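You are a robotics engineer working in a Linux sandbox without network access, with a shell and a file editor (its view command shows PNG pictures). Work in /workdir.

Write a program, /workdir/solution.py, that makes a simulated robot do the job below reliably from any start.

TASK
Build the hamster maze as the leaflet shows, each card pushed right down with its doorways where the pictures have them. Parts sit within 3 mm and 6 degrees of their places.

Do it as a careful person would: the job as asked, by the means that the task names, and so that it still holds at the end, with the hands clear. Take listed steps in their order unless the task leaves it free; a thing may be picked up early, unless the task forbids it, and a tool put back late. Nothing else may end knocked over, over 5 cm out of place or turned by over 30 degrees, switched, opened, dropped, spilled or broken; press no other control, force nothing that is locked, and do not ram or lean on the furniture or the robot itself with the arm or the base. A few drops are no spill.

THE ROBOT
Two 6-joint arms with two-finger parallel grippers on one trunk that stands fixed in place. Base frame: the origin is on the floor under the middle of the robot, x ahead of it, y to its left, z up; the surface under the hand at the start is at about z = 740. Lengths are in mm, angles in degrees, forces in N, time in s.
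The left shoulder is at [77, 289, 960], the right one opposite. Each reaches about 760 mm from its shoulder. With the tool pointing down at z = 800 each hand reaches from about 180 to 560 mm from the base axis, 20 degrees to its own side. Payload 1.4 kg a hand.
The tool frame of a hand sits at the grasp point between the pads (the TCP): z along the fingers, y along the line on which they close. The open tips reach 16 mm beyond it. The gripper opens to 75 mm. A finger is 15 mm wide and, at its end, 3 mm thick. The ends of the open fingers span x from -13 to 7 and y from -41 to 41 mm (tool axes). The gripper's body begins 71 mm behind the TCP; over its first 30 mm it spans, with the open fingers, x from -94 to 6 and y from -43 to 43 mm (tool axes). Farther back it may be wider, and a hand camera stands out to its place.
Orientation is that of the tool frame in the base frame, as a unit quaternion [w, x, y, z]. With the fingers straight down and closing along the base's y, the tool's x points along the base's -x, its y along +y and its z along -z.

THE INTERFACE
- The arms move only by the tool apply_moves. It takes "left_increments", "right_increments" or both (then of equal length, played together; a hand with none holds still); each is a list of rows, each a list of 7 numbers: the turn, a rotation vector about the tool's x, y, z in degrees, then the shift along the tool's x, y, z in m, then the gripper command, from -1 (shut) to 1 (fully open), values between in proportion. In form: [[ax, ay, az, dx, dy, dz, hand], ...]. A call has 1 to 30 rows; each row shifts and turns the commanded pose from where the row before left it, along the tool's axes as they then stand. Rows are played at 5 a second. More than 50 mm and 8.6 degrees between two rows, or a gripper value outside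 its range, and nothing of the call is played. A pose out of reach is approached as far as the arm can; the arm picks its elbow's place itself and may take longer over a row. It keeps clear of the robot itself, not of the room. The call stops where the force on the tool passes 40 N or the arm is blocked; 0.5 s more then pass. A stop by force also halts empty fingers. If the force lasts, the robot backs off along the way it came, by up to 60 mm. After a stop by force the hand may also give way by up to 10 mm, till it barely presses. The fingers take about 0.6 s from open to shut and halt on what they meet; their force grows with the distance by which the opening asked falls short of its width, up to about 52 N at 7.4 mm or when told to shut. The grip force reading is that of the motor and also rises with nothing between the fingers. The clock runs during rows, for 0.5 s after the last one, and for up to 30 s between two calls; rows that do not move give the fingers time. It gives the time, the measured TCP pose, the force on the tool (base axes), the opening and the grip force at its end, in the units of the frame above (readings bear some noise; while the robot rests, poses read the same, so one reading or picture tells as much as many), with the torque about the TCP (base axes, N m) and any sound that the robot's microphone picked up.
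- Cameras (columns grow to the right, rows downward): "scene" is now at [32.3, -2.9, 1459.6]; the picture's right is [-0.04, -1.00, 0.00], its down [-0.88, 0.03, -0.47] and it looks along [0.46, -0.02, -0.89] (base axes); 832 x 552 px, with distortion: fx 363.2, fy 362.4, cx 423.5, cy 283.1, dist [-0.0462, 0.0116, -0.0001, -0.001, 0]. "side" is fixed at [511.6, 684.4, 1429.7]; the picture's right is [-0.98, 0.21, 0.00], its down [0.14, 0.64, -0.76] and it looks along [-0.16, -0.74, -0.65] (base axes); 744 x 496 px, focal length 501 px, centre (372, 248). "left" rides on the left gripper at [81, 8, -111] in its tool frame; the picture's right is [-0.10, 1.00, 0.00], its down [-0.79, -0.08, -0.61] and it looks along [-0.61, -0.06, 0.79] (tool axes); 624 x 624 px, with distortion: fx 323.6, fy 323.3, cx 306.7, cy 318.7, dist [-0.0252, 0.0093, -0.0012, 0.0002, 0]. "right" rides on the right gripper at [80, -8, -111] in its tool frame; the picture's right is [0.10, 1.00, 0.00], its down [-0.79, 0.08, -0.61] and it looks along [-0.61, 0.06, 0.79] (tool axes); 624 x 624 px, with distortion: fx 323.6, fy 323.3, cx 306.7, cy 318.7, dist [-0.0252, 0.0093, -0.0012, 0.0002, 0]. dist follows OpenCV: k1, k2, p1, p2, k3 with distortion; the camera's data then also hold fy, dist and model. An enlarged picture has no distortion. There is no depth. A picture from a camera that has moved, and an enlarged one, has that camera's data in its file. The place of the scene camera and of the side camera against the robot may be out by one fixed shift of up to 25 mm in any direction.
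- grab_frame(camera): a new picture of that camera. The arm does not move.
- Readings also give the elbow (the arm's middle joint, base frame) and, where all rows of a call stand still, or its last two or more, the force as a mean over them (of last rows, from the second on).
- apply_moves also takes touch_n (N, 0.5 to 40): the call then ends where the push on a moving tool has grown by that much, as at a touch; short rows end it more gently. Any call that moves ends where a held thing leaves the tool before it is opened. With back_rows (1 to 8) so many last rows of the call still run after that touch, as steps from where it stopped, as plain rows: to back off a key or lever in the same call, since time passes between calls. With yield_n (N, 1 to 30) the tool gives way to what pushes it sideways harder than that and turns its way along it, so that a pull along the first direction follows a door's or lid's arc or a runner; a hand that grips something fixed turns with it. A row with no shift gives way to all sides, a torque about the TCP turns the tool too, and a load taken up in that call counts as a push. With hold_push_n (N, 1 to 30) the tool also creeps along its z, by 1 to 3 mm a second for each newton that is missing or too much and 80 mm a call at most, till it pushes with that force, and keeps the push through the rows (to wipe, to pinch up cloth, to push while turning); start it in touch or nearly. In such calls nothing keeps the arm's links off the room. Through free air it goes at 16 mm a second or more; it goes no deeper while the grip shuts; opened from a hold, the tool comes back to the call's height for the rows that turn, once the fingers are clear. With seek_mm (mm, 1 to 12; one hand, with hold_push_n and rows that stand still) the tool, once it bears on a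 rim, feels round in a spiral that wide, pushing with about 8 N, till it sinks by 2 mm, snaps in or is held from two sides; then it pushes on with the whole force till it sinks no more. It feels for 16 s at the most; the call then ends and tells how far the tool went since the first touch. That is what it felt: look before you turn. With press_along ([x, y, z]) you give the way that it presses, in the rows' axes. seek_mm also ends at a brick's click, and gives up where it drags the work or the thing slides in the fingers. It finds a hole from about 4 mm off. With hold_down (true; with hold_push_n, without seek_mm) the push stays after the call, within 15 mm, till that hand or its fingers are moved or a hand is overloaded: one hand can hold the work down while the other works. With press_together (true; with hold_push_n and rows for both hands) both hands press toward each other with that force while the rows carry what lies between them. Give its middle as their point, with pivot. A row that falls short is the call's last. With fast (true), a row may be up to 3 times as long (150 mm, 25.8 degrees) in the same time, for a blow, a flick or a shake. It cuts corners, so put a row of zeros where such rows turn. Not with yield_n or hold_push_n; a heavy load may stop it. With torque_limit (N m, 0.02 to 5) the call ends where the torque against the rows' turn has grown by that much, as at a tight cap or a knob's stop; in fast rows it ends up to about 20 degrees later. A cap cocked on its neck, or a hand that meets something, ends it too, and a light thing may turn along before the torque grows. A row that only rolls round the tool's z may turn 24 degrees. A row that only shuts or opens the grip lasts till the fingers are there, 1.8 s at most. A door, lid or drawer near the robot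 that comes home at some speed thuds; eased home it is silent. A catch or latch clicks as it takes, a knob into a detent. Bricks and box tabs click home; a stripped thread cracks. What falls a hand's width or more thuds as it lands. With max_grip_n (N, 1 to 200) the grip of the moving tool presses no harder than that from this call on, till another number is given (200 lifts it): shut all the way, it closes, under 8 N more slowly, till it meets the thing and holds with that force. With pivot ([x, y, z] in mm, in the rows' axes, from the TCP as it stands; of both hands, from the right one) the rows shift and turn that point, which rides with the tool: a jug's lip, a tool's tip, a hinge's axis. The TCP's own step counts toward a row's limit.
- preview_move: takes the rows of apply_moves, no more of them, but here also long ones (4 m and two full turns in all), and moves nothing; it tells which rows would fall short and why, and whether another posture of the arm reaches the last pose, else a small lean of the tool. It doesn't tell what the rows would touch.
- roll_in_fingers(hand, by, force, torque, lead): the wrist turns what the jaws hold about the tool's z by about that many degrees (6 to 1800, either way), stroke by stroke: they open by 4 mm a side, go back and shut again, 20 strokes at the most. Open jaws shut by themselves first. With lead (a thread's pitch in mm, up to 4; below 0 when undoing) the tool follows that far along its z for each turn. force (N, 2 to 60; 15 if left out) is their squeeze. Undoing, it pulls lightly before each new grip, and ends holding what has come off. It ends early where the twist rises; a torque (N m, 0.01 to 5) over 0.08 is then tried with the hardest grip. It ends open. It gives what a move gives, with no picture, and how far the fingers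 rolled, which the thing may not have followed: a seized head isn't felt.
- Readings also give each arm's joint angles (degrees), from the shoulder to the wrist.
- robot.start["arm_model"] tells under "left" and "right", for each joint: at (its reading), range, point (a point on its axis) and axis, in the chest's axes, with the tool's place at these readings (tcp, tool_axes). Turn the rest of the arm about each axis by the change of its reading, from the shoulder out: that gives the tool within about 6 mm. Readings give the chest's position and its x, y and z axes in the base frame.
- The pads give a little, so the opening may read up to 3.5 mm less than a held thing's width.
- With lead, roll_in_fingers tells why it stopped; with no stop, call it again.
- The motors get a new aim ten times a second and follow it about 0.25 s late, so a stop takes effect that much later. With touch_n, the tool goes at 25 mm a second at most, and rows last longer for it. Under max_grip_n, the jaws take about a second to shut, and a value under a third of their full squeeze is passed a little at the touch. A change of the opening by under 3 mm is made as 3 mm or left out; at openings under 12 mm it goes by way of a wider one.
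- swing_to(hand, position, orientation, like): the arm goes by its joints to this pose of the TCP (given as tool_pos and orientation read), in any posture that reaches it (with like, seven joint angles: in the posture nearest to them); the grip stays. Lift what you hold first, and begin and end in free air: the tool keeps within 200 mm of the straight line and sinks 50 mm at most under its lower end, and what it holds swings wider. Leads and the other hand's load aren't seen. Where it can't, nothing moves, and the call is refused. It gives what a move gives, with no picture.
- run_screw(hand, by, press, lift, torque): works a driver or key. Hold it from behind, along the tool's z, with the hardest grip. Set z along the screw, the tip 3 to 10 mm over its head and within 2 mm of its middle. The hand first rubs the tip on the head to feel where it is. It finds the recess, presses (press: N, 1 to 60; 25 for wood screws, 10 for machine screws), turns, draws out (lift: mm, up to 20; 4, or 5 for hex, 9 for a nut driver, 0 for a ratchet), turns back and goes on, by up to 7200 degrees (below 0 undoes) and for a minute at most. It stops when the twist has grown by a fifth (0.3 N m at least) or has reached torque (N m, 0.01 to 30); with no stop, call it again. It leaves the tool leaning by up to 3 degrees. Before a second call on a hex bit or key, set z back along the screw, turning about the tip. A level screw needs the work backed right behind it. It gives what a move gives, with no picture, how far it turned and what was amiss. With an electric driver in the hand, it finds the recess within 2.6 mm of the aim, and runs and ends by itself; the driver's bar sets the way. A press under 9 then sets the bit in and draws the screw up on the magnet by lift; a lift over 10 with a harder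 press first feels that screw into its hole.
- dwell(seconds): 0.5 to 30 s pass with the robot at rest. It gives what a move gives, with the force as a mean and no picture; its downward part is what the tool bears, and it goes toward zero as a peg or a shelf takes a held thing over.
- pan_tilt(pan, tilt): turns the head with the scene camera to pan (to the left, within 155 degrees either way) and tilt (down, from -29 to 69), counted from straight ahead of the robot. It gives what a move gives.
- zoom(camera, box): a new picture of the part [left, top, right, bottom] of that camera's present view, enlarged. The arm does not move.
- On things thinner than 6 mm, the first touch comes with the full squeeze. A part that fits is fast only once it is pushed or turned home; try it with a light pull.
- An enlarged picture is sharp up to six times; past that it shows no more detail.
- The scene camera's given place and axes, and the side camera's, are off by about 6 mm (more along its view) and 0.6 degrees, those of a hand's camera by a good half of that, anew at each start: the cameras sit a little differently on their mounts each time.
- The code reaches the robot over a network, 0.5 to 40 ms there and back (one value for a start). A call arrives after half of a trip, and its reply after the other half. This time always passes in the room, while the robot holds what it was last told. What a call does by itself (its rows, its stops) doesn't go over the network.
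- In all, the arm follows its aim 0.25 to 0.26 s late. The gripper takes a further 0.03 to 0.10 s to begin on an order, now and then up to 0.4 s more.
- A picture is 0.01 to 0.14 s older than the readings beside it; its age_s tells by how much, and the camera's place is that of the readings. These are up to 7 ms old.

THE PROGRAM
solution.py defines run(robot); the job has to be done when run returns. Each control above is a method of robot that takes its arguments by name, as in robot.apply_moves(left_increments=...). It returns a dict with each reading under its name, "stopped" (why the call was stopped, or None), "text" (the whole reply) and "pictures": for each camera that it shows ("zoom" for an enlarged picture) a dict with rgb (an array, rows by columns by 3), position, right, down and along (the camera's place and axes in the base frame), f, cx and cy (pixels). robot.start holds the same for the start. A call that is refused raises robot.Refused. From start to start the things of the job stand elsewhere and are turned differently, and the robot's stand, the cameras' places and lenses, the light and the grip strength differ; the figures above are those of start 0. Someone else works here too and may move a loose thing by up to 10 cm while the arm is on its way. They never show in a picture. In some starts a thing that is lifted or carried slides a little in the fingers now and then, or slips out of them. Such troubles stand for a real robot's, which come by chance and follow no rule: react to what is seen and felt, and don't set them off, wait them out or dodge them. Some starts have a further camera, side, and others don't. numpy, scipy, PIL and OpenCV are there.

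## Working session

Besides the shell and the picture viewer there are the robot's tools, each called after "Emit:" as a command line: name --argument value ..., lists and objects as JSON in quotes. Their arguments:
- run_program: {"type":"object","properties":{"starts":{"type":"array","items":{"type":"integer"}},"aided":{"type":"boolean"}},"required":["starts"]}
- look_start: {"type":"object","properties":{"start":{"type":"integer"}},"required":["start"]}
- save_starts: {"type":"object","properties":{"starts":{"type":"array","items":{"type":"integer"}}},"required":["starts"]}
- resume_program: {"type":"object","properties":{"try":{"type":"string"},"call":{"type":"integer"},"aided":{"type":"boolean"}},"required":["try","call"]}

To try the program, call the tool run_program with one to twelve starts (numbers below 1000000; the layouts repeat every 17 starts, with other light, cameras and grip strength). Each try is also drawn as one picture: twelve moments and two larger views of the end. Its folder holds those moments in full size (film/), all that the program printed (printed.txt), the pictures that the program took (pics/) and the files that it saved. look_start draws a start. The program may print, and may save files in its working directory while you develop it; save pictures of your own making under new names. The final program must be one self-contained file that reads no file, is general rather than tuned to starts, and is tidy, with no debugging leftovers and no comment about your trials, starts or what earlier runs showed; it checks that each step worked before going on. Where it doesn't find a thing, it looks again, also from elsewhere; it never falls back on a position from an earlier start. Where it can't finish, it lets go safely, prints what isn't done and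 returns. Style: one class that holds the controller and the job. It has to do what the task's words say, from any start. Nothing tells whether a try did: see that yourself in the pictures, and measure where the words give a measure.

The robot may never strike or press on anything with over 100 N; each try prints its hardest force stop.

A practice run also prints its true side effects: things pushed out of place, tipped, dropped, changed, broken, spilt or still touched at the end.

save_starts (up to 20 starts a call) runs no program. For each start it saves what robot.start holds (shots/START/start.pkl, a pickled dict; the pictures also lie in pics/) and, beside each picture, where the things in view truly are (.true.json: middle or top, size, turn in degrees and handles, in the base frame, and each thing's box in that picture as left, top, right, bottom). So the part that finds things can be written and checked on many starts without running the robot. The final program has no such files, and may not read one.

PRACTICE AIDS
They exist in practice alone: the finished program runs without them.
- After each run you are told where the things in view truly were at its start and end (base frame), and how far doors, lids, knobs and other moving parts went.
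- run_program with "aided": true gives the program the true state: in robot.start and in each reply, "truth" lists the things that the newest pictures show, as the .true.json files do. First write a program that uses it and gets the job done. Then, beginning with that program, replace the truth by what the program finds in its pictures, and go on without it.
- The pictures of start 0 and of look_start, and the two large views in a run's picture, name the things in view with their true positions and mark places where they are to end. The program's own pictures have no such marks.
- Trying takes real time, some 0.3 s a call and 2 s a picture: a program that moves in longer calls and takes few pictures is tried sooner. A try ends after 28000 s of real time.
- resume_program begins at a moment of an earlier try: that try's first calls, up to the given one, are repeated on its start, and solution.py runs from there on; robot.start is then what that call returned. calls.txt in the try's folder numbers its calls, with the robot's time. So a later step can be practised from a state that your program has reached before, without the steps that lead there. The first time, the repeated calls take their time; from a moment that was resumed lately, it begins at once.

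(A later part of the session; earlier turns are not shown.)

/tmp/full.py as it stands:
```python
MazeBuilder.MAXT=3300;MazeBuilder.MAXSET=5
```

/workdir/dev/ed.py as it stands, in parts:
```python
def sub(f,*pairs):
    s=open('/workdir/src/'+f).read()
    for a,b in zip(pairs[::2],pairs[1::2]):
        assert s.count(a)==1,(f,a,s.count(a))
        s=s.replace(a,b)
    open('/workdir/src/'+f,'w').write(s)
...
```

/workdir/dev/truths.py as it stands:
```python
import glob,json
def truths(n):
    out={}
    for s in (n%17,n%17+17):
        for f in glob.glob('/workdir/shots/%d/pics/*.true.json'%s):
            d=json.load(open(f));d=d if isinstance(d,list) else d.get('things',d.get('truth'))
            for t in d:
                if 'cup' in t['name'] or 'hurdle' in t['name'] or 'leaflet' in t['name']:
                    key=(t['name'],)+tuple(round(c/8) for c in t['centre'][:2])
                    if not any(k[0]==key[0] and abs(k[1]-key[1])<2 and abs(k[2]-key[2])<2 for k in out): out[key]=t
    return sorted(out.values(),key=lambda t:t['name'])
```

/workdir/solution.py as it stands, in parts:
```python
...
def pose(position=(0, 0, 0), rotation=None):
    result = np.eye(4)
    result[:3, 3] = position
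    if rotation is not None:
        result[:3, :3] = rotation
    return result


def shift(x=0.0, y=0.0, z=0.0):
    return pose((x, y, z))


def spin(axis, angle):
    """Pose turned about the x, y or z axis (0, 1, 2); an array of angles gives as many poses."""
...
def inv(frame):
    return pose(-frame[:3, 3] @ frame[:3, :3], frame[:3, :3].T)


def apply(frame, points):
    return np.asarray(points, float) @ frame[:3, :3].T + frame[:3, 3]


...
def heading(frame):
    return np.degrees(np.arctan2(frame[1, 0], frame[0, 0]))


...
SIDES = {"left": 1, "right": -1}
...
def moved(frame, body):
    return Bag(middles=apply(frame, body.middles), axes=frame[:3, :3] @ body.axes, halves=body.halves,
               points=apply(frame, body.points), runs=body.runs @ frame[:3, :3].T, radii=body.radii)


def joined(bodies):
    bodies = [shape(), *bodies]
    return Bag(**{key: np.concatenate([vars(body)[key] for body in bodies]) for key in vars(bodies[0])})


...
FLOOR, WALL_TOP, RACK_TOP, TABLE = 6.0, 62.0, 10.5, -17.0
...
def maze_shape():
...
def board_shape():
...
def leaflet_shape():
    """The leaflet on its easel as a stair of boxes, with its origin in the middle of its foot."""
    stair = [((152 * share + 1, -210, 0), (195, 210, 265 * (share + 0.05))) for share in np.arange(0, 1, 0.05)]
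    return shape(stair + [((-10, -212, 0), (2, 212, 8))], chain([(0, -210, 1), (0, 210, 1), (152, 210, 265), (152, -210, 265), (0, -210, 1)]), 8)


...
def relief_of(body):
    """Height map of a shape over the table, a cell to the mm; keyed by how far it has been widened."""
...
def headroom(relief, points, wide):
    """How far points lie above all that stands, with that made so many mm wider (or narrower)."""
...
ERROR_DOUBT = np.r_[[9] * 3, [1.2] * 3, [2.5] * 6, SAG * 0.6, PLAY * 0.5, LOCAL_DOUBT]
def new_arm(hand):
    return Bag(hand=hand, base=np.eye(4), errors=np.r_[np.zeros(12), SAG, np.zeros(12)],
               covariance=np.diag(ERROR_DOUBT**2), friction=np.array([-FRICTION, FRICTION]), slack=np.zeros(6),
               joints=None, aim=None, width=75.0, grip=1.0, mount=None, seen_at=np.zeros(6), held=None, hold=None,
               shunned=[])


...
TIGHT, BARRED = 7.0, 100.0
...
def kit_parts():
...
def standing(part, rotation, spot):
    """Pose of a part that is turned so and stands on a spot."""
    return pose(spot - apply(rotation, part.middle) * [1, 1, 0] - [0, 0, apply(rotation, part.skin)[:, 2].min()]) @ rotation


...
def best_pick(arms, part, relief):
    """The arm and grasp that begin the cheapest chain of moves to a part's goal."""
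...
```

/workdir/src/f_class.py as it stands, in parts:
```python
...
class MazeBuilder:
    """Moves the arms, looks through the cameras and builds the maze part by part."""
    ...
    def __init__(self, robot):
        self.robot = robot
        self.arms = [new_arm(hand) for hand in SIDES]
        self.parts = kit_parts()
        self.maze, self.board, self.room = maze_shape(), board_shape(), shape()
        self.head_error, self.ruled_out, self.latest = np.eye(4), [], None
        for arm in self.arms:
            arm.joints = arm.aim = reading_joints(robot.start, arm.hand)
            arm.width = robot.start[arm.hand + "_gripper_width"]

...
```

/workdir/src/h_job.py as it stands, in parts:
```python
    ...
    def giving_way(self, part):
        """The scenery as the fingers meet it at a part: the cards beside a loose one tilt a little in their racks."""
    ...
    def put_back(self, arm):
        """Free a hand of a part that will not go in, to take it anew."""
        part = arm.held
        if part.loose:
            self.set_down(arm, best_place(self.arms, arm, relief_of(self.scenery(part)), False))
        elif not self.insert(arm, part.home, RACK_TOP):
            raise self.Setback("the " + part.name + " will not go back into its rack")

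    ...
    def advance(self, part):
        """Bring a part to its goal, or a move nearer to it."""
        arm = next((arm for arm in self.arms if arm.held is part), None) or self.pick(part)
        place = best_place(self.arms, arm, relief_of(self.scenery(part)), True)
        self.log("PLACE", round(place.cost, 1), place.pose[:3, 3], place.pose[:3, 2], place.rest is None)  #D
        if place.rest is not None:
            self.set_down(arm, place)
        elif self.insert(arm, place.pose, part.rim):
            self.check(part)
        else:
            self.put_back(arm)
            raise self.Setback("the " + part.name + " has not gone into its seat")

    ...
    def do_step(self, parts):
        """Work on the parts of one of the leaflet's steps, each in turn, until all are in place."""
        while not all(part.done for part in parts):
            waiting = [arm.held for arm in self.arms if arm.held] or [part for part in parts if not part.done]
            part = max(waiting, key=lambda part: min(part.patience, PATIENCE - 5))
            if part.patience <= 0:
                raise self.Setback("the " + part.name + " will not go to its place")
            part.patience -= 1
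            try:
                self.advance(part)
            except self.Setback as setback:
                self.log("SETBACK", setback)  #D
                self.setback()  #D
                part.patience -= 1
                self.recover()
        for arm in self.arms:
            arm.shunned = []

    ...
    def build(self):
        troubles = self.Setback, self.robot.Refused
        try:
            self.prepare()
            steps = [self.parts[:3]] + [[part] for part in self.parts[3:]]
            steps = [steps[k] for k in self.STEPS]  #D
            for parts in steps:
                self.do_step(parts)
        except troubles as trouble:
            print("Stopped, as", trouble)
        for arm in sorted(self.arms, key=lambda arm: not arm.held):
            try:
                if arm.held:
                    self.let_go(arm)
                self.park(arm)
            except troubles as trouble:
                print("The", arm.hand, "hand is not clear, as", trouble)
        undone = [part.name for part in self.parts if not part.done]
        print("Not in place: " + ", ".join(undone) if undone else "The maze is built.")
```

```bash
cd /workdir && ./L 52 | awk '$1>=663 && $1<=712' | grep -v "route\|overview\|side view" | cut -c1-150; echo; ./L 57 | awk '$1>=364 && $1<=408' | grep -v "route\|overview\|side view" | cut -c1-150; grep -n "RACK_T" src/*.py | head -4;  sed -n '/^def board_shape/,/^def leaflet_shape/p' src/b_model.py
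```

```text
 663 FORCED put back
 666 look right 0.83 1152 [-0.49 0.38 -0.22 -0.25 -0.02 0.06] [0.14 0.1 0.14 0.02]
 670 closely 0.89 126 [0.85 0.09 1.67 0.13 -0.37 -0.01] slid 0.89 128 [0.87 1.91 -0.31] 0.36 
 670 TRUE held minus est [0.07 0.66 0.79] tilt 0 est 0.61
 679 look right 0.81 990 [1.25 0.64 -0.71 -0.19 0.14 -0.03] [0.14 0.08 0.11 0.03]
 679 held 0.74 51 [-0. -0.07 -0. -0.06 -0. -0.03] slid 0.75 51 [-0.72 0.14 0.62] 1.53 
 679 TRUE held minus est [0.47 2.28 1.13] tilt 1 est 1.14
 679 hover [0.65 -1. 9.5 0.64 -0.89 9.5] 6.35
 681 down [0.77 1.2 10.04 -0.12 -0.02 0.12]
 683 down [0.7 1.03 9.79 -0.17 -0.02 0.12]
 685 down [0.73 0.87 9.65 -0.26 -0.01 0.12]
 686 look right 0.81 935 [0.18 0.2 -0.68 0.06 0.05 -0.07] [0.14 0.07 0.11 0.03]
 690 closely 0.64 89 [0.71 -0.14 -1.1 -0.12 0.18 0.08] slid 0.93 131 [-2.54 -1.56 0.26] 10.82 SLID
 690 TRUE held minus est [1.11 -0.45 -0.7] tilt 0 est 0.41
 690 CAUGHT [-1.47 0.77 11.36 -1.47 0.7 11.57]
 697 look right 0.82 1001 [0.11 -0.29 -0.09 -0.11 -0.15 -0.04] [0.14 0.08 0.11 0.03]
 697 held 0.89 59 [-0. 0.03 0. 0.07 -0. 0.03] slid 0.88 58 [-0.07 -0.77 0.34] 2.2 
 697 TRUE held minus est [0.81 -0.16 -0.22] tilt 1 est 1.25
 697 hover [-0.53 -1.98 9.56 -0.53 -1.96 9.44] 8.7
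 700 look right 0.83 1027 [0.35 0.04 -0.4 -0. -0.05 0.03] [0.14 0.07 0.11 0.03]
 700 held 0.8 53 [-0. 0.02 0. 0.09 -0. -0.03] slid 0.8 53 [-0.14 -0.61 0.54] 2.16 
 700 TRUE held minus est [0.37 -0.81 -0.7] tilt 1 est 1.28
 700 hover [-0.24 -0.77 9.55 -0.34 0.26 9.45] 5.1
 702 down [-0.27 3.09 11.41 0.5 0.12 1.21]
 704 down [-0.33 2.97 11.23 0.43 0.14 1.22]
 706 down [-0.38 2.96 11.04 0.39 0.14 1.23]
 707 look right 0.83 1006 [0.13 0.34 -0.74 0.06 -0. -0.] [0.14 0.07 0.11 0.03]
 711 closely 0.92 130 [-0.13 0.02 -0.37 -0.06 0.3 -0.04] slid 0.93 131 [-0.15 -0.48 0.32] 0.16 
 711 TRUE held minus est [0.61 -0.02 -0.94] tilt 0 est 0.44
 711 CAUGHT [-0.06 2.27 11.58 -0.16 3.3 11.74]

 364 FORCED put back
 368 look right 0.83 1014 [-0.4 -0.39 0.19 0.04 -0.17 -0.01] [0.12 0.1 0.1 0.04]
 371 look left 0.76 1142 [0.21 0.73 -0.78 0.03 0.07 -0.01] [0.18 0.14 0.14 0.02]
 372 closely 0.84 57 [0.05 0.06 0.41 0.02 -0.2 -0.11] slid 0.85 58 [-0.79 1.44 0.46] 6.19 
 372 TRUE held minus est [-0.94 -0.95 -1.58] tilt 0 est 0.42
 377 look right 0.79 851 [-0.04 0.15 0.03 -0.1 -0.1 -0.05] [0.09 0.08 0.08 0.04]
 377 held 0.83 57 [0. -0.13 0. 0.21 -0. 0.24] slid 0.86 60 [0.91 1.12 1.91] 7.08 
 377 TRUE held minus est [0.41 0.45 0.19] tilt 1 est 0.83
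 377 hover [-1.24 0.5 9.87 -1.23 0.05 9.13] 7.27
 382 look right 0.79 851 [-0.06 -0.03 -0.24 -0.02 -0.02 0.03] [0.09 0.07 0.08 0.04]
 382 held 0.87 60 [0. -0.03 0. 0.03 -0. 0.09] slid 0.82 57 [-0.23 0.63 0.58] 2.4 
 382 TRUE held minus est [0.2 0.16 -0.31] tilt 1 est 1.03
 382 hover [-0.01 0.3 9.54 -0.02 0.77 9.46] 7.72
 384 down [0.68 0.67 10.66 -0.26 -0.13 0.14]
 386 down [0.7 0.62 10.54 -0.26 -0.12 0.14]
 388 down [0.67 0.65 10.47 -0.27 -0.11 0.14]
 389 look right 0.79 813 [0.04 0.4 -0.23 0.01 -0.05 0.03] [0.1 0.08 0.09 0.05]
 390 look left 0.77 619 [-1.91 0.75 -0.42 -0.03 -0.05 0.27] [0.24 0.18 0.18 0.03]
 391 closely 0.85 62 [-0.55 0.04 0.18 -0.02 -0.25 0.06] slid 0.85 63 [-0.84 0.85 0.38] 4.95 
 391 TRUE held minus est [-0.07 -0.12 0.26] tilt 0 est 0.47
 391 CAUGHT [1.29 0.77 10.08 1.29 0.99 11.22]
 398 look right 0.78 622 [0.25 -0.02 0.18 0.04 -0.04 -0.02] [0.12 0.09 0.1 0.05]
 398 held 0.88 59 [0. -0. 0. -0.12 -0. -0.03] slid 0.88 60 [-0.39 0.58 0.46] 1.94 
 398 TRUE held minus est [-0.49 0.63 0.65] tilt 1 est 0.65
 398 hover [-0.5 -0.37 9.76 -0.5 -0.37 9.24] 4.9
 400 down [-0.2 -0.26 10.25 0.11 0.08 -0.]
 402 down [-0.22 -0.24 10.11 0.1 0.09 0.]
 404 down [-0.21 -0.26 9.8 0.09 0.11 -0.]
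 405 look right 0.76 610 [-0.3 0.18 -0.39 0.01 -0.12 -0.1] [0.11 0.09 0.09 0.05]
 406 look left 0.78 625 [-2.47 0.93 -0.1 0.02 -0.11 0.38] [0.25 0.17 0.18 0.03]
 407 closely 0.85 63 [-0.29 0.06 0.45 -0.01 0.08 -0.06] slid 0.85 63 [-0.36 0.55 0.1] 0.21 
 407 TRUE held minus est [-0.25 -0.03 1.12] tilt 0 est 0.09
 407 CAUGHT [0.13 -0.17 9.87 0.12 0.08 9.37]
src/b_model.py:71:FLOOR, WALL_TOP, RACK_TOP, TABLE = 6.0, 62.0, 10.5, -17.0
src/b_model.py:72:RACK_TILTS = (0, -4.5, 4.5)
src/c_vision.py:250:            for tilt in RACK_TILTS]
src/g_see.py:204:                    trials = [frame @ move @ spin(2, angle) @ spin(0, tilt) for move in moves for angle in turns for tilt in RACK_TILTS]
def board_shape():
    boxes = []
    for s in (1, -1):
        boxes += [((s * 114.7, -24, 0), (s * 126.5, 24, 9.6)), ((-24, s * 127.7, 0), (24, s * 139.4, 9.6))]
        boxes += [((-100, y + s * 2.4, 0), (130, y + s * 7.4, 10.5)) for y in (190, 252)]
        boxes += [((-50, y + s * 2.4, 0), (120, y + s * 7.4, 10.5)) for y in (-180, -232, -284)]
        boxes += [((x + s * 2.4, -365, 0), (x + s * 7.4, -325, 10.5)) for x in (0, 75)]
    lines = rectangle(-150, 150, -390, 390, 0) + rectangle(-150, 150, -390, 390, TABLE)
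    lines += rectangle(-145, -127, 250, 370, 0) + circle(100, 345, 10.4, 20.2, 12)
    return joined([shape([((-150, -390, TABLE), (150, 390, 0))], lines), blocks(boxes), post(100, 345, 10.4, 0, 20.2)])


def card_shape(half, height, doors=(), top_slits=(), low_slits=()):
    """A card with its origin in the middle of its lower edge, x along it and z up."""
    lower = [[(x - 18, 0)] + [(x - 18 * np.cos(a), 18 + 18 * np.sin(a)) for a in np.linspace(0, np.pi, 13)]
             + [(x + 18, 0)] for x in doors]
    lower += [[(x - 2.5, 0), (x - 2.5, 28.3), (x + 2.5, 28.3), (x + 2.5, 0)] for x in low_slits]
    upper = [[(x + 4, height), (x + 2.5, height - 4), (x + 2.5, 27.5), (x - 2.5, 27.5), (x - 2.5, height - 4),
              (x - 4, height)] for x in sorted(top_slits, reverse=True)]
    corners = [(-half, 0), *sum(sorted(lower), []), (half, 0), (half, height), *sum(upper, []),
               (-half, height), (-half, 0)]
    lines = [line for y in (-2, 2) for line in chain([(x, y, z) for x, z in corners])]
    lines += [((x, -2, z), (x, 2, z)) for x in (-half, half) for z in (0, height)]
    return shape([((-half, -2, 0), (half, 2, height))], lines)


def hurdle_shape():
    half = [(5, 0), (6, 1.45), (6, 15.5), (4.1, 18)]
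    profile = half + [(-y, z) for y, z in half[::-1]] + half[:1]
    lines = [line for x in (-22, 22) for line in chain([(x, y, z) for y, z in profile])]
    lines += [((-22, y, z), (22, y, z)) for y, z in profile[1:]]
    lines += [((x, y, 1.5), (x, y, 15.5)) for y in (-6.05, 6.05) for x in np.arange(-17.5, 18, 7)]
    boxes = [((-22, -y, low), (22, y, high)) for y, low, high in ((6, 1.45, 15.5), (5, 0, 16.8), (4.1, 0, 18))]
    return shape(boxes, lines, 2.5)


def cup_shape():
    lines = [line for radius, z in ((15.6, 22), (12.5, 21.7), (12, 3), (14.1, -0.1)) for line in circle(0, 0, radius, z, 36)]
    wall = []
    for radius, low, high in ((14.95, 0.8, 8), (15.3, 8, 14.5), (15.6, 14.5, 22)):
        wall += [((12.8, -0.259 * radius, low), (0.966 * radius, 0.259 * radius, high), spin(2, a)) for a in range(0, 360, 30)]
        lines += [((0, 0, low), (0, 0, high), side * radius) for side in (1, -1)]
    return joined([shape(wall, lines, 3), solid(post(0, 0, 14.1, 0, 2.5))])


def flag_shape():
    pennant = shape([((4, -0.5, 93), (20, 0.5, 105)), ((20, -0.5, 98), (36, 0.5, 100))],
                    chain([(4, 0, 112), (40, 0, 99), (4, 0, 86)]), 1.5)
    return joined([post(0, 0, 4, 0, 115), pennant, shape(lines=circle(0, 0, 4, 0.3, 8) + circle(0, 0, 4, 115, 8))])


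def leaflet_shape():
```

```bash
cd /workdir && grep -l "slipped out" runs/*/log.txt runs/*/printed.txt 2>/dev/null; grep -h "SOUND" runs/*/log.txt | cut -c1-120 | sed 's/SOUND [0-9]*//' | sort | uniq -c; grep -c "not where it was" runs/0[23]*/log.txt | grep -v ":0"; ls runs | wc -l
```

```text
runs/033_start76/log.txt
      1  ['stopped in row 4 (left hand): the held thing left the tool; the commanded pose is now the measured one']
runs/029_start37/log.txt:3
runs/031_start54/log.txt:2
runs/035_start49/log.txt:1
runs/035_start50/log.txt:1
83
```

```bash
cd /workdir && ./Q 76; ./L 76 | grep -B12 -A14 "slipped out" | cut -c1-170; ./Q 37 | head -20
```

```text
25 purple cup left 27.4 set set set
59 purple cup left 8.3 SLID@76 set set
95 purple cup right 2.9 IN True 0.85
142 right hurdle left 3.5 set
178 right hurdle right 2.0 C@218 IN True 0.76
243 left hurdle left 47.8
   !! STOPPED 263 stopped in row 4 (left hand): the held thing left the tool; the commanded pose is now the measured one

   !! SOUND 263 ['stopped in row 4 (left hand): the held thing left the tool; the commanded pose is now the measured one']

   !!  263 SHORT left stopped in row 4 (left hand): the held thing left the tool; the commanded pose is now the measured one []

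   !!  264 SETBACK the left hurdle has slipped out of the fingers

269 left hurdle right 41.0
   !!  273 SHORT right None ["right hand out of reach, approached as far as the arm can: row 6 (row 6: the arm would meet the robot's body; short by 12.0 mm

   !!  287 SETBACK the fingers have missed the left hurdle

300 left hurdle right 39.3
   !!  323 SETBACK the fingers have missed the left hurdle

 258 look left 0.85 488 [-0.06 -0.24 0.08 0.16 0.16 0.] [0.05 0.11 0.09 0.02]
 259 follow 0.87 135 0.88 [-0.15 0. -0.]
 259 at grasp [-0.01 0.01 0.86 0.02 -0.04 0.06]
 260 width 18.1
 261 look left 0.84 487 [0.22 -0.82 -0.16 0.25 0.16 -0.08] [0.04 0.1 0.09 0.02]
 261 TRUE striped hurdle [-172. 85. -11.] yaw 70.0 tilt 91 foot -17.0
 262 gripped 0.25 34 [0.46 0.24 -0.05 0.13 -0.48 -1.58] [0.24 0.4 0.36 0.69 1.89 0.53] [-0.14 0. -0.02 0.04 -0.54 -1.57]
 262 gripped 0.55 71 [1.35 1.48 -0.07 -2.27 -6.21 -4.19] [0.18 0.32 0.32 0.49 1.19 0.37] [-0.79 6.07 1.11 8.31 0.4 -18.16]
 262 gripped 0.61 78 [2.12 1.07 -0.23 0.98 1.7 2.89] [0.16 0.32 0.31 0.43 0.89 0.38] [-0.49 5.26 0.72 5.82 -0.13 -20.83]
STOPPED 263 stopped in row 4 (left hand): the held thing left the tool; the commanded pose is now the measured one
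SOUND 263 ['stopped in row 4 (left hand): the held thing left the tool; the commanded pose is now the measured one']
 263 SHORT left stopped in row 4 (left hand): the held thing left the tool; the commanded pose is now the measured one []
 264 SETBACK the left hurdle has slipped out of the fingers
 265 route 1 0.0 35
 268 look left 0.9 1167 [0.04 -0.12 0.22 -0.07 -0.07 -0.05] [0.06 0.09 0.12 0.02]
 268 TRUE striped hurdle [-175. 85. -11.] yaw 71.0 tilt 90 foot -17.0
 269 examine left hurdle [-173.32 86.1 0.29] 0.78 110 1.0 [-174.73 85.53 -11.] [-0.94 0.33 0.] [(1.0, 90), (0.84, 134), (0.82, 45), (0.79, 90)]
 269 study [1. 0.84 0.82 0.79]
 269 PICK left hurdle right 41.0 width 18 gape 8.27 (-18, 0, -4) [-0.19 0.41 -0.89] [-170.51 82.62 7.36]
 270 route 1 0.0 49
 271 route 2 0.0 72
 273 SHORT right None ["right hand out of reach, approached as far as the arm can: row 6 (row 6: the arm would meet the robot's body; short by 12.0 mm and 0.0 degrees)"]
 274 route 1 0.0 4
 276 look right 0.92 633 [0.83 0.46 0.1 -0.09 0.25 0.03] [0.07 0.11 0.11 0.02]
 277 follow 0.85 137 0.93 [-1.33 0. -0.]
 280 look right 0.9 545 [-1.04 -0.21 -0.14 -0.01 -0.18 0.01] [0.06 0.11 0.11 0.02]
 281 follow 0.84 129 0.79 [1.39 0. 0.]

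21 purple cup left 10.9 set
   !!  52 SHORT left None ["left hand out of reach, approached as far as the arm can: row 1 (row 1: the arm can't take that pose from this posture; short by

55 purple cup right 3.9 IN True 0.74
100 right hurdle left 27.9
   !!  108 SETBACK the right hurdle is not where it was

113 right hurdle left 27.9
   !!  120 SETBACK the right hurdle is not where it was

125 right hurdle left 27.9
   !!  132 SETBACK the right hurdle is not where it was
```

```bash
cd /workdir && sed -n 40,200p src/a_geometry.py; sed -n 1,76p src/b_model.py; sed -n '/^def leaflet_shape/,/^def finger_points/p' src/b_model.py; sed -n '/^def hand_corners/,/^def relief_of/p' src/b_model.py; cat build.py; python3 -m pyflakes --version
```

```text
    """Pose turned about the x, y or z axis (0, 1, 2); an array of angles gives as many poses."""
    c, s = np.cos(np.radians(angle)), np.sin(np.radians(angle))
    i, j = (axis + 1) % 3, (axis + 2) % 3
    result = np.zeros(np.shape(angle) + (4, 4)) + np.eye(4)
    result[..., i, i], result[..., i, j], result[..., j, i], result[..., j, j] = c, -s, s, c
    return result


def inv(frame):
    return pose(-frame[:3, 3] @ frame[:3, :3], frame[:3, :3].T)


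def apply(frame, points):
    return np.asarray(points, float) @ frame[:3, :3].T + frame[:3, 3]


def nudge(step):
    """Pose of a six-vector: shift, then rotation vector."""
    return pose(step[:3], turn(step[3:]))


def gap(frame, other):
    """Six-vector that leads from one pose to the other, in the axes of the first."""
    between = inv(frame) @ other
    return np.r_[between[:3, 3], turn_vector(between)]


def blend(frame, other, share):
    return frame @ nudge(gap(frame, other) * share)


def size(vector):
    return float(np.linalg.norm(vector))


def unit(vector):
    return np.asarray(vector, float) / np.maximum(np.linalg.norm(vector, axis=-1, keepdims=True), 1e-9)


def heading(frame):
    return np.degrees(np.arctan2(frame[1, 0], frame[0, 0]))


# ---------------------------------------------------------------- the arms

SIDES = {"left": 1, "right": -1}
DOWN = spin(1, 180)
JOINT_LOW = np.array([-148.0, -88, 2, -88, 2, -118])
JOINT_HIGH = np.array([173.0, 118, 175, 88, 178, 118])
UPPER_ARM, FOREARM, FOREARM_RISE, WRIST_DROP = 264.0, 245.0, 60.0, 74.0
WRIST = np.array([-44.0, 0, -166.3])


def links(hand, joints):
    """Poses of the six links, each with its origin on its joint, and of the tool."""
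    side, joints = SIDES[hand], np.moveaxis(joints, -1, 0)
    frames = [shift(60, 300 * side, 960) @ spin(2, -side * joints[0])]
    frames.append(frames[-1] @ shift(20) @ spin(1, joints[1]))
    frames.append(frames[-1] @ shift(z=UPPER_ARM) @ spin(1, joints[2] - 90))
    frames.append(frames[-1] @ shift(FOREARM, 0, FOREARM_RISE) @ spin(1, joints[3] - 90))
    frames.append(frames[-1] @ shift(z=-WRIST_DROP) @ spin(0, side * (joints[4] - 90)))
    frames.append(frames[-1] @ spin(2, side * joints[5]))
    frames.append(frames[-1] @ pose(WRIST) @ DOWN)
    return frames


def forward(hand, joints):
    return links(hand, joints)[-1]


def inverse(hand, tool):
    """Joint angles for tool poses (any leading shape) and the reach that is left over, in mm."""
    side = SIDES[hand]
    axes = tool[..., :3, :3] @ DOWN[:3, :3]
    wrist = tool[..., :3, 3] - axes @ WRIST - [60, 300 * side, 960]
    azimuth = np.arctan2(wrist[..., 1], wrist[..., 0])
    c, s = np.cos(azimuth)[..., None], np.sin(azimuth)[..., None]
    outward = c * axes[..., 0, :] + s * axes[..., 1, :]
    across = c * axes[..., 1, :] - s * axes[..., 0, :]
    pitch = np.arctan2(outward[..., 2], axes[..., 2, 2])
    sway = np.arcsin(np.clip(-across[..., 2], -1, 1))
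    roll = np.arctan2(across[..., 0], across[..., 1])
    out = np.hypot(wrist[..., 0], wrist[..., 1]) - 20 + WRIST_DROP * np.sin(pitch)
    up = wrist[..., 2] + WRIST_DROP * np.cos(pitch)
    fore, span = np.hypot(FOREARM, FOREARM_RISE), np.hypot(out, up)
    bend = np.arccos(np.clip((span**2 - UPPER_ARM**2 - fore**2) / (2 * UPPER_ARM * fore), -1, 1))
    shoulder = np.arctan2(out, up) - np.arctan2(fore * np.sin(bend), UPPER_ARM + fore * np.cos(bend))
    elbow = bend + np.arctan2(FOREARM_RISE, FOREARM)
    angles = [-side * azimuth, shoulder, elbow, pitch + np.pi - shoulder - elbow,
              np.pi / 2 + side * sway, side * roll]
    return np.degrees(np.stack(angles, -1)), UPPER_ARM + fore - span


def spare_reach(elbow):
    """Reach that is left at an angle of the elbow, in mm."""
    fore, bend = np.hypot(FOREARM, FOREARM_RISE), np.radians(elbow) - np.arctan2(FOREARM_RISE, FOREARM)
    return np.sign(bend) * (UPPER_ARM + fore - np.sqrt(UPPER_ARM**2 + fore**2 + 2 * UPPER_ARM * fore * np.cos(bend)))


def reading_pose(reply, hand):
    w, *vector = reply[hand + "_orientation"]
    return pose(reply[hand + "_tool_pos"], Rotation.from_quat([*vector, w]).as_matrix())


def slopes_of(function, values):
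    """How a pose changes, in its own axes, with each of the values that it is made from."""
    here = function(values)
    return np.transpose([gap(here, function(values + 0.01 * axis)) / 0.01 for axis in np.eye(len(values))])


def reading_joints(reply, hand):
    """The joint angles as they are read, made finer by the reading of the tool's pose."""
    joints, trust = np.delete(reply[hand + "_joint angles"], 2), np.repeat([0.22, 0.4], 3)
    slopes = slopes_of(lambda values: forward(hand, values), joints) * trust[:, None]
    miss = gap(forward(hand, joints), reading_pose(reply, hand)) * trust
    return joints + np.linalg.solve(slopes.T @ slopes + np.eye(6), slopes.T @ miss)

# ---------------------------------------------------------------- shapes
# A shape has boxes (middles, axes, halves), which hide and block, and edge samples (points, runs,
# radii), which are looked for in pictures. A sample with a radius lies on a cylinder's outline.


def shape(boxes=(), lines=(), spacing=4.0):
    """boxes: (corner, opposite corner[, pose]); lines: (start, end[, radius])."""
    middles, axes, halves, points, runs, radii = [], [], [], [], [], []
    for low, high, *frame in boxes:
        frame = frame[0] if frame else np.eye(4)
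        middles.append(apply(frame, np.add(low, high) / 2))
        axes.append(frame[:3, :3])
        halves.append(np.abs(np.subtract(high, low)) / 2)
    for start, end, *radius in lines:
        run = np.subtract(end, start)
        count = max(1, round(size(run) / spacing))
        points.extend(start + np.outer((np.arange(count) + 0.5) / count, run))
        runs.extend([unit(run)] * count)
        radii.extend((radius or [0]) * count)
    return Bag(middles=np.reshape(middles, (-1, 3)), axes=np.reshape(axes, (-1, 3, 3)),
               halves=np.reshape(halves, (-1, 3)), points=np.reshape(points, (-1, 3)),
               runs=np.reshape(runs, (-1, 3)), radii=np.array(radii, float))


def moved(frame, body):
    return Bag(middles=apply(frame, body.middles), axes=frame[:3, :3] @ body.axes, halves=body.halves,
               points=apply(frame, body.points), runs=body.runs @ frame[:3, :3].T, radii=body.radii)


def joined(bodies):
    bodies = [shape(), *bodies]
    return Bag(**{key: np.concatenate([vars(body)[key] for body in bodies]) for key in vars(bodies[0])})


def solid(body):
    """A shape without its edges."""
    return Bag(**{**vars(shape()), "middles": body.middles, "axes": body.axes, "halves": body.halves})


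def chain(corners):
    return list(zip(corners, corners[1:]))


def rectangle(x0, x1, y0, y1, z):
    return chain([(x0, y0, z), (x1, y0, z), (x1, y1, z), (x0, y1, z), (x0, y0, z)])


def circle(x, y, radius, z, count=24):
    angles = np.linspace(0, 2 * np.pi, count + 1)
    return chain([(x + radius * np.cos(a), y + radius * np.sin(a), z) for a in angles])


def block_lines(low, high):
    (x0, y0, z0), (x1, y1, z1) = low, high
    uprights = [((x, y, z0), (x, y, z1)) for x in (x0, x1) for y in (y0, y1)]
    return rectangle(x0, x1, y0, y1, z0) + rectangle(x0, x1, y0, y1, z1) + uprights


def blocks(boxes):
    return shape(boxes, [line for box in boxes for line in block_lines(*box)])


def post(x, y, radius, z0, z1):
    """An upright cylinder: boxes within it, and its outline."""
    a, b = radius * np.cos(np.radians(15)), radius * np.sin(np.radians(15))
    boxes = [((-a, -b, z0), (a, b, z1), shift(x, y) @ spin(2, angle)) for angle in range(0, 180, 30)]
    return shape(boxes, [((x, y, z0), (x, y, z1), side * radius) for side in (1, -1)], 3)


FLOOR, WALL_TOP, RACK_TOP, TABLE = 6.0, 62.0, 10.5, -17.0
RACK_TILTS = (0, -4.5, 4.5)
SOCKET = (104.5, -30.0)
RING = (62.0, -93.0)


def leaflet_shape():
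    """The leaflet on its easel as a stair of boxes, with its origin in the middle of its foot."""
    stair = [((152 * share + 1, -210, 0), (195, 210, 265 * (share + 0.05))) for share in np.arange(0, 1, 0.05)]
    return shape(stair + [((-10, -212, 0), (2, 212, 8))], chain([(0, -210, 1), (0, 210, 1), (152, 210, 265), (152, -210, 265), (0, -210, 1)]), 8)


# A finger's outline from its tip upward: z, x of its back, thickness. Its front lies at x = 7.
FINGER = np.array([(16, -5, 2.5), (8, -12, 4), (0, -19, 5.5), (-10, -29, 8.5), (-20, -39, 12), (-28, -48, 15.5),
                   (-35, -57, 19), (-45, -77, 24), (-51, -94, 27), (-68, -94, 27)])
PALM = [((-94, -45, -87), (7, 45, -62)), ((-88, -32, -205), (-10, 32, -87))]
PLATFORM = ((-100, -425, 700), (162, 425, 872))
CAMERA_MOUNT = [((-14, -10, -128), (72, 10, -118)), ((70, -22, -138), (102, 22, -104))]


def hand_shape(width):
    boxes = [((back, s * width / 2, z0), (7, s * (width / 2 + thick), z1))
             for s in (1, -1) for (z0, _, _), (z1, back, thick) in zip(FINGER, FINGER[1:])]
    return shape(boxes + PALM)


def finger_outline(width):
    """The edges of the fingers that the hand's camera sees against the background."""
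    front = [(5.9, 1.7, 15), (5.9, 3.35, 8), (6, 4.65, 0), (7.3, 5, -8), (7.55, 6.3, -16), (7.8, 10.3, -26),
             (7.8, 14.4, -36), (7.8, 18.6, -46)]
    back = [(-4, 0, 15), (-10.3, 0, 8), (-17.7, 0, 0), (-27.9, 0.65, -12), (-38.6, 1.35, -24), (-48, 1.75, -36)]
    tip = [(7, 0.3, 11.1), (7, 0.9, 11.1), (7, 1.5, 11.1)]
    return shape(lines=[line for s in (1, -1) for edge in (front, back, tip)
                        for line in chain([(x, s * (width / 2 + y), z) for x, y, z in edge])], spacing=2)


def finger_points(width):
def hand_corners(width):
    """The points of a hand that stand out most."""
    fingers = [(x, width / 2 + thick, z) for z, back, thick in FINGER[[0, 5, 8]] for x in (7, back)]
    rest = [(102, 18, -104), (72, 18, -104), (102, 20, -138), (40, 10, -118)]
    rest += [(x, 45, z) for x in (7, -18, -43, -68, -94) for z in (-62, -87)]
    return np.array([(x, s * y, z) for x, y, z in fingers + rest for s in (1, -1)])


def arm_shape(hand, joints):
    frames = links(hand, joints)
    return shape([((-50, -50, -40), (50, 50, 310), frames[1]), ((-40, -45, -10), (290, 45, 105), frames[2]),
                  ((-45, -45, -110), (75, 45, 40), frames[3])] + [(*box, frames[6]) for box in CAMERA_MOUNT])


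def distances(points, body):
    """Distance of each point from the nearest box of a shape."""
    over = np.abs(np.einsum("...ni,nij->...nj", points[..., None, :] - body.middles, body.axes)) - body.halves
    return np.linalg.norm(np.maximum(over, 0), axis=-1).min(-1)


def corners_of(body):
    signs = np.array(list(itertools.product((-1, 1), repeat=3)))
    return body.middles[:, None] + np.einsum("nij,nkj->nki", body.axes, signs * body.halves[:, None])


RELIEF_LOW, RELIEF_SIZE = np.array([-620, -800]), (1100, 1650)


def relief_of(body):
import glob,sys,re
s=''.join(open(f).read() for f in sorted(glob.glob('/workdir/src/[a-y]*_*.py')))
if 'final' in sys.argv: s=''.join(l for l in s.splitlines(True) if not l.rstrip().endswith('#D'))
else: s+=open('/workdir/dev/hook.py').read()
open('/workdir/solution.py','w').write(s);compile(s,'solution.py','exec');print(len(s.splitlines()),'lines')
python3.13: No module named pyflakes
```

```bash
cd /workdir && cat dev/t30.py; nproc; python3 - <<'E'
import json,glob,numpy as np
LAY=[(373,-40),(373,60),(473,10),(423,10),(373,-40),(473,60),(473,110),(423,10),(373,60),(523,-40),(373,110),(473,-40),(373,160),(423,60),(423,110),(423,160),(423,160)]
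for s in range(17):
    seen={}
    for f in glob.glob(f'shots/{s}/pics/*.true.json')+glob.glob(f'shots/{s+17}/pics/*.true.json'):
        d=json.load(open(f));d=d['things'] if isinstance(d,dict) else d
        for t in d:
            if 'hurdle' in t['name'] or 'cup' in t['name']:
                c=np.round(np.array(t['centre'])-[*LAY[s],757]).astype(int);seen[(t['name'][:3],*c//4)]=(t['name'][:1],*map(int,c),int(t['yaw']),int(t['tilt']))
    print(s,LAY[s],*sorted(seen.values()))
E
```

```text
exec(open('/workdir/dev/lib.py').read());exec(open('/workdir/dev/truths.py').read())
import os
def true_poses(t,p):
    cup='cup' in t['name'];c=shift(z=-11 if cup else -9)
    if t['tilt'] in(0,180): out=[spin(2,t['yaw'])@spin(0,t['tilt'])]
    elif t['tilt']==46: out=[spin(2,t['yaw'])@spin(1,-46)]
    elif cup: out=[spin(2,t['yaw'])@spin(k,s*88) for k in (0,) for s in (1,-1)]
    else: out=[spin(2,t['yaw'])@spin(0,s*90) for s in(1,-1)]
    return [pose(p)@o@c for o in out]
def desc(T): return '(%d,%d) t%d'%(T[0,3],T[1,3],np.degrees(np.arccos(np.clip(T[2,2],-1,1))))
for n in map(int,sys.argv[1:]):
    arms=[new_arm(h) for h in SIDES];t0=time.time();parts=kit_parts()
    for a in arms: a.base=inv(shift(*LAY[n],757))
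    fixed=[maze_shape(),board_shape(),moved(shift(205,40,TABLE),leaflet_shape())]
    T=[t for t in truths(n) if 'leaf' not in t['name']]
    opts=[true_poses(t,np.array(t['centre'])-[*LAY[n],757]) for t in T]
    for p,o in zip(parts,opts): p.pose=o[0]
    for i,p in enumerate(parts):
      rel=relief_of(joined(fixed+[moved(q.pose,q.shape) for q in parts if q is not p]))
      if os.environ.get('ONE') and i!=int(os.environ['ONE']) or os.environ.get('ONLY','') not in p.name or not p.loose and 'gate' not in p.name and 'flag' not in p.name: p.pose=p.goal;continue
      for start in (opts[i][:2 if i==0 else 1] if i<3 else [p.pose]):
       for rep in range(int(os.environ.get('REP',1))):
        if rep:
            for a in arms: a.errors=new_arm(a.hand).errors+np.r_[ERROR_DOUBT[:12]*np.random.normal(size=12)*.7,np.zeros(18)]
        p.pose=start;out=[];t0=time.time()
        for k in range(int(os.environ.get('K',6))):
            m=best_pick(arms,p,relief_of(MazeBuilder.giving_way(Bag(maze=fixed[0],board=fixed[1],room=fixed[2],parts=parts),p)))
            if m.cost>=BARRED: out.append('INF');break
            m.arm.held,m.arm.hold,m.arm.width=p,inv(m.grasp.tool),m.grasp.width-1;q=best_place(arms,m.arm,rel,True)
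            a,b=p.pose@m.twin@m.tool,q.pose@m.grasp.tool
            pts=apply(a,hand_points(m.span+5));cl=sum(headroom(rel,pts,w).min()>1 for w in range(-1,9))-2
            out.append('%.1f %s w%d cl%d lean %d>%d%s %.1f %s'%(m.cost,m.arm.hand[0],m.grasp.width,cl,np.degrees(np.arcsin(-a[2,0])),np.degrees(np.arcsin(-b[2,0])),' sk%s'%(np.round(m.skew,1),) if hasattr(m,'skew') else '',q.cost,'GOAL' if q.rest is None else desc(q.rest)))
            if q.rest is None: break
            p.pose=q.rest
        print(n,p.name[:6],desc(start),' | '.join(out),'%.0fs'%(time.time()-t0),flush=True)
      p.pose=p.goal
2
0 (373, -40) ('p', 144, 53, 11, -5, 0) ('s', -96, 410, -8, 44, 0) ('s', 164, 136, -11, 92, 90)
1 (373, 60) ('p', 51, 346, 11, 125, 0) ('s', -12, 387, 9, -127, 0) ('s', 126, 382, 9, 37, 0)
2 (473, 10) ('p', 8, 385, 11, 69, 0) ('s', -158, 231, 5, 17, 46) ('s', 68, 383, 9, -129, 0)
3 (423, 10) ('p', -49, 408, -6, 50, 0) ('s', -140, 296, 9, -61, 0) ('s', -10, 219, 9, -27, 0)
4 (373, -40) ('p', -1, 313, 11, 89, 0) ('s', -98, 382, 9, 81, 0) ('s', 43, 377, 9, -152, 0)
5 (473, 60) ('p', 88, 410, -6, -175, 0) ('s', -47, 318, 9, -172, 0) ('s', 162, 354, -11, 89, 90)
6 (473, 110) ('p', -173, 359, -2, 88, 88) ('s', -18, 315, 9, -56, 0) ('s', 19, 381, 9, 157, 0)
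7 (423, 10) ('p', 34, 419, -2, -5, 88) ('s', -164, 28, -11, 104, 90) ('s', -92, 336, 9, -107, 0)
8 (373, 60) ('p', -167, 244, -2, -91, 88) ('s', -168, 83, -11, 64, 90) ('s', 18, 346, 9, -110, 0)
9 (523, -40) ('p', -28, 414, -6, 180, 0) ('s', -62, 277, 9, 175, 0) ('s', 123, 167, 9, 180, 0)
10 (373, 110) ('p', -165, 313, -6, 103, 0) ('s', -147, 370, 9, 140, 0) ('s', 118, 417, -8, -158, 180)
11 (473, -40) ('p', -175, 97, -2, 86, 88) ('s', -135, 366, 9, 120, 0) ('s', -83, 373, 9, 47, 0)
12 (373, 160) ('p', -137, 407, -2, 2, 88) ('s', -148, 289, 9, 103, 0) ('s', 4, 404, -11, 9, 90)
13 (423, 60) ('p', -17, 361, 11, -103, 0) ('s', -148, 239, 9, -56, 0) ('s', -54, 410, -8, -35, 0)
14 (423, 110) ('p', 59, 409, -6, -179, 0) ('s', -134, 174, 9, -112, 0) ('s', -65, 317, 9, -61, 0)
15 (423, 160) ('p', -77, 310, 11, -33, 0) ('s', -78, 380, 9, -5, 0) ('s', 68, 367, 9, -106, 0)
16 (423, 160) ('p', -153, 410, -6, -45, 0) ('s', -10, 356, 9, 137, 0) ('s', 48, 157, 9, -171, 0)
```

```bash
cd /workdir && cat > dev/t75.py <<'E'
exec(open('/workdir/dev/lib.py').read())
def draw(rng,p,relief):
    cup='cup' in p.name
    while True:
        table=rng.random()<(0.6 if cup else 0.25)
        if table:
            roll=rng.choice([0,88]) if cup else rng.choice([0,90,180]);side=rng.choice(3,p=[.5,.35,.15]);d=rng.uniform(6,30)
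            spot=[(rng.uniform(-160,130),390+d),(-150-d,rng.uniform(20,400)),(150+d,rng.uniform(100,400))][side];z=TABLE
        else:
            roll=0;spot=(rng.uniform(-150,145),rng.uniform(300,390) if rng.random()<.7 else rng.uniform(140,300));z=0
        P=standing(p,spin(2,rng.uniform(0,360))@spin(0,roll),np.array([*spot,z]))
        if headroom(relief,apply(P,p.skin),0).min()>-0.3 and headroom(relief,apply(P,p.middle[None])*[1,1,0]+[0,0,z],0)[0]<0.5: return P
for seed in range(int(sys.argv[1]),int(sys.argv[2])):
    rng=np.random.default_rng(seed);lay=(rng.choice([373,423,473,523],p=[.35,.35,.24,.06]),rng.choice([-40,10,60,110,160]))
    if lay[0]>450 and lay[1]>120 or lay[0]>500 and lay[1]>20: lay=(lay[0]-100,lay[1])
    arms=[new_arm(h) for h in SIDES];parts=kit_parts()
    for a in arms: a.base=inv(shift(*lay,757));a.errors=a.errors+np.r_[ERROR_DOUBT[:12]*rng.normal(size=12)*.7,np.zeros(18)]
    fixed=[maze_shape(),board_shape(),moved(shift(205,40,TABLE),leaflet_shape())]
    for p in parts[:3]: p.pose=draw(rng,p,relief_of(joined(fixed+[moved(q.pose,q.shape) for q in parts if q.pose is not None])))
    for p in parts[:3]:
        t0=time.time();m=best_pick(arms,p,relief_of(MazeBuilder.giving_way(Bag(maze=fixed[0],board=fixed[1],room=fixed[2],parts=parts),p)))
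        c=apply(p.pose,p.middle);print(seed,*lay,p.name[:5],*np.round(c).astype(int),'yaw %d tilt %d cost %.1f %ds'%(heading(p.pose),np.degrees(np.arccos(p.pose[2,2].clip(-1,1))),m.cost,time.time()-t0),flush=True)
        if m.cost<BARRED: p.pose=p.goal
E
(OMP_NUM_THREADS=1 OPENBLAS_NUM_THREADS=1 nohup python3 dev/t75.py 0 100 > /tmp/mc.txt 2>&1 &) ; python3 - <<'E'
exec(open('dev/ed.py').read())
sub('h_job.py','''            except self.Setback as setback:
''','''            except self.troubles as setback:
''','''        troubles = self.Setback, self.robot.Refused
''','','except troubles as trouble:\n            print("Stopped','except self.troubles as trouble:\n            print("Stopped','except troubles as trouble:\n                print("The','except self.troubles as trouble:\n                print("The','''            self.put_back(arm)
        except self.Setback:''','''            self.put_back(arm)
        except self.troubles:''')
sub('f_class.py','''        self.robot = robot
''','''        self.robot, self.troubles = robot, (self.Setback, robot.Refused)
''')
E
python3 dev/mk.py dev/full.py; sed -i 's/MAXT=3300/MAXT=6000/' solution.py dev/full.py; tail -1 solution.py
```

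```text
2048 lines
MazeBuilder.MAXT=6000;MazeBuilder.MAXSET=5
```

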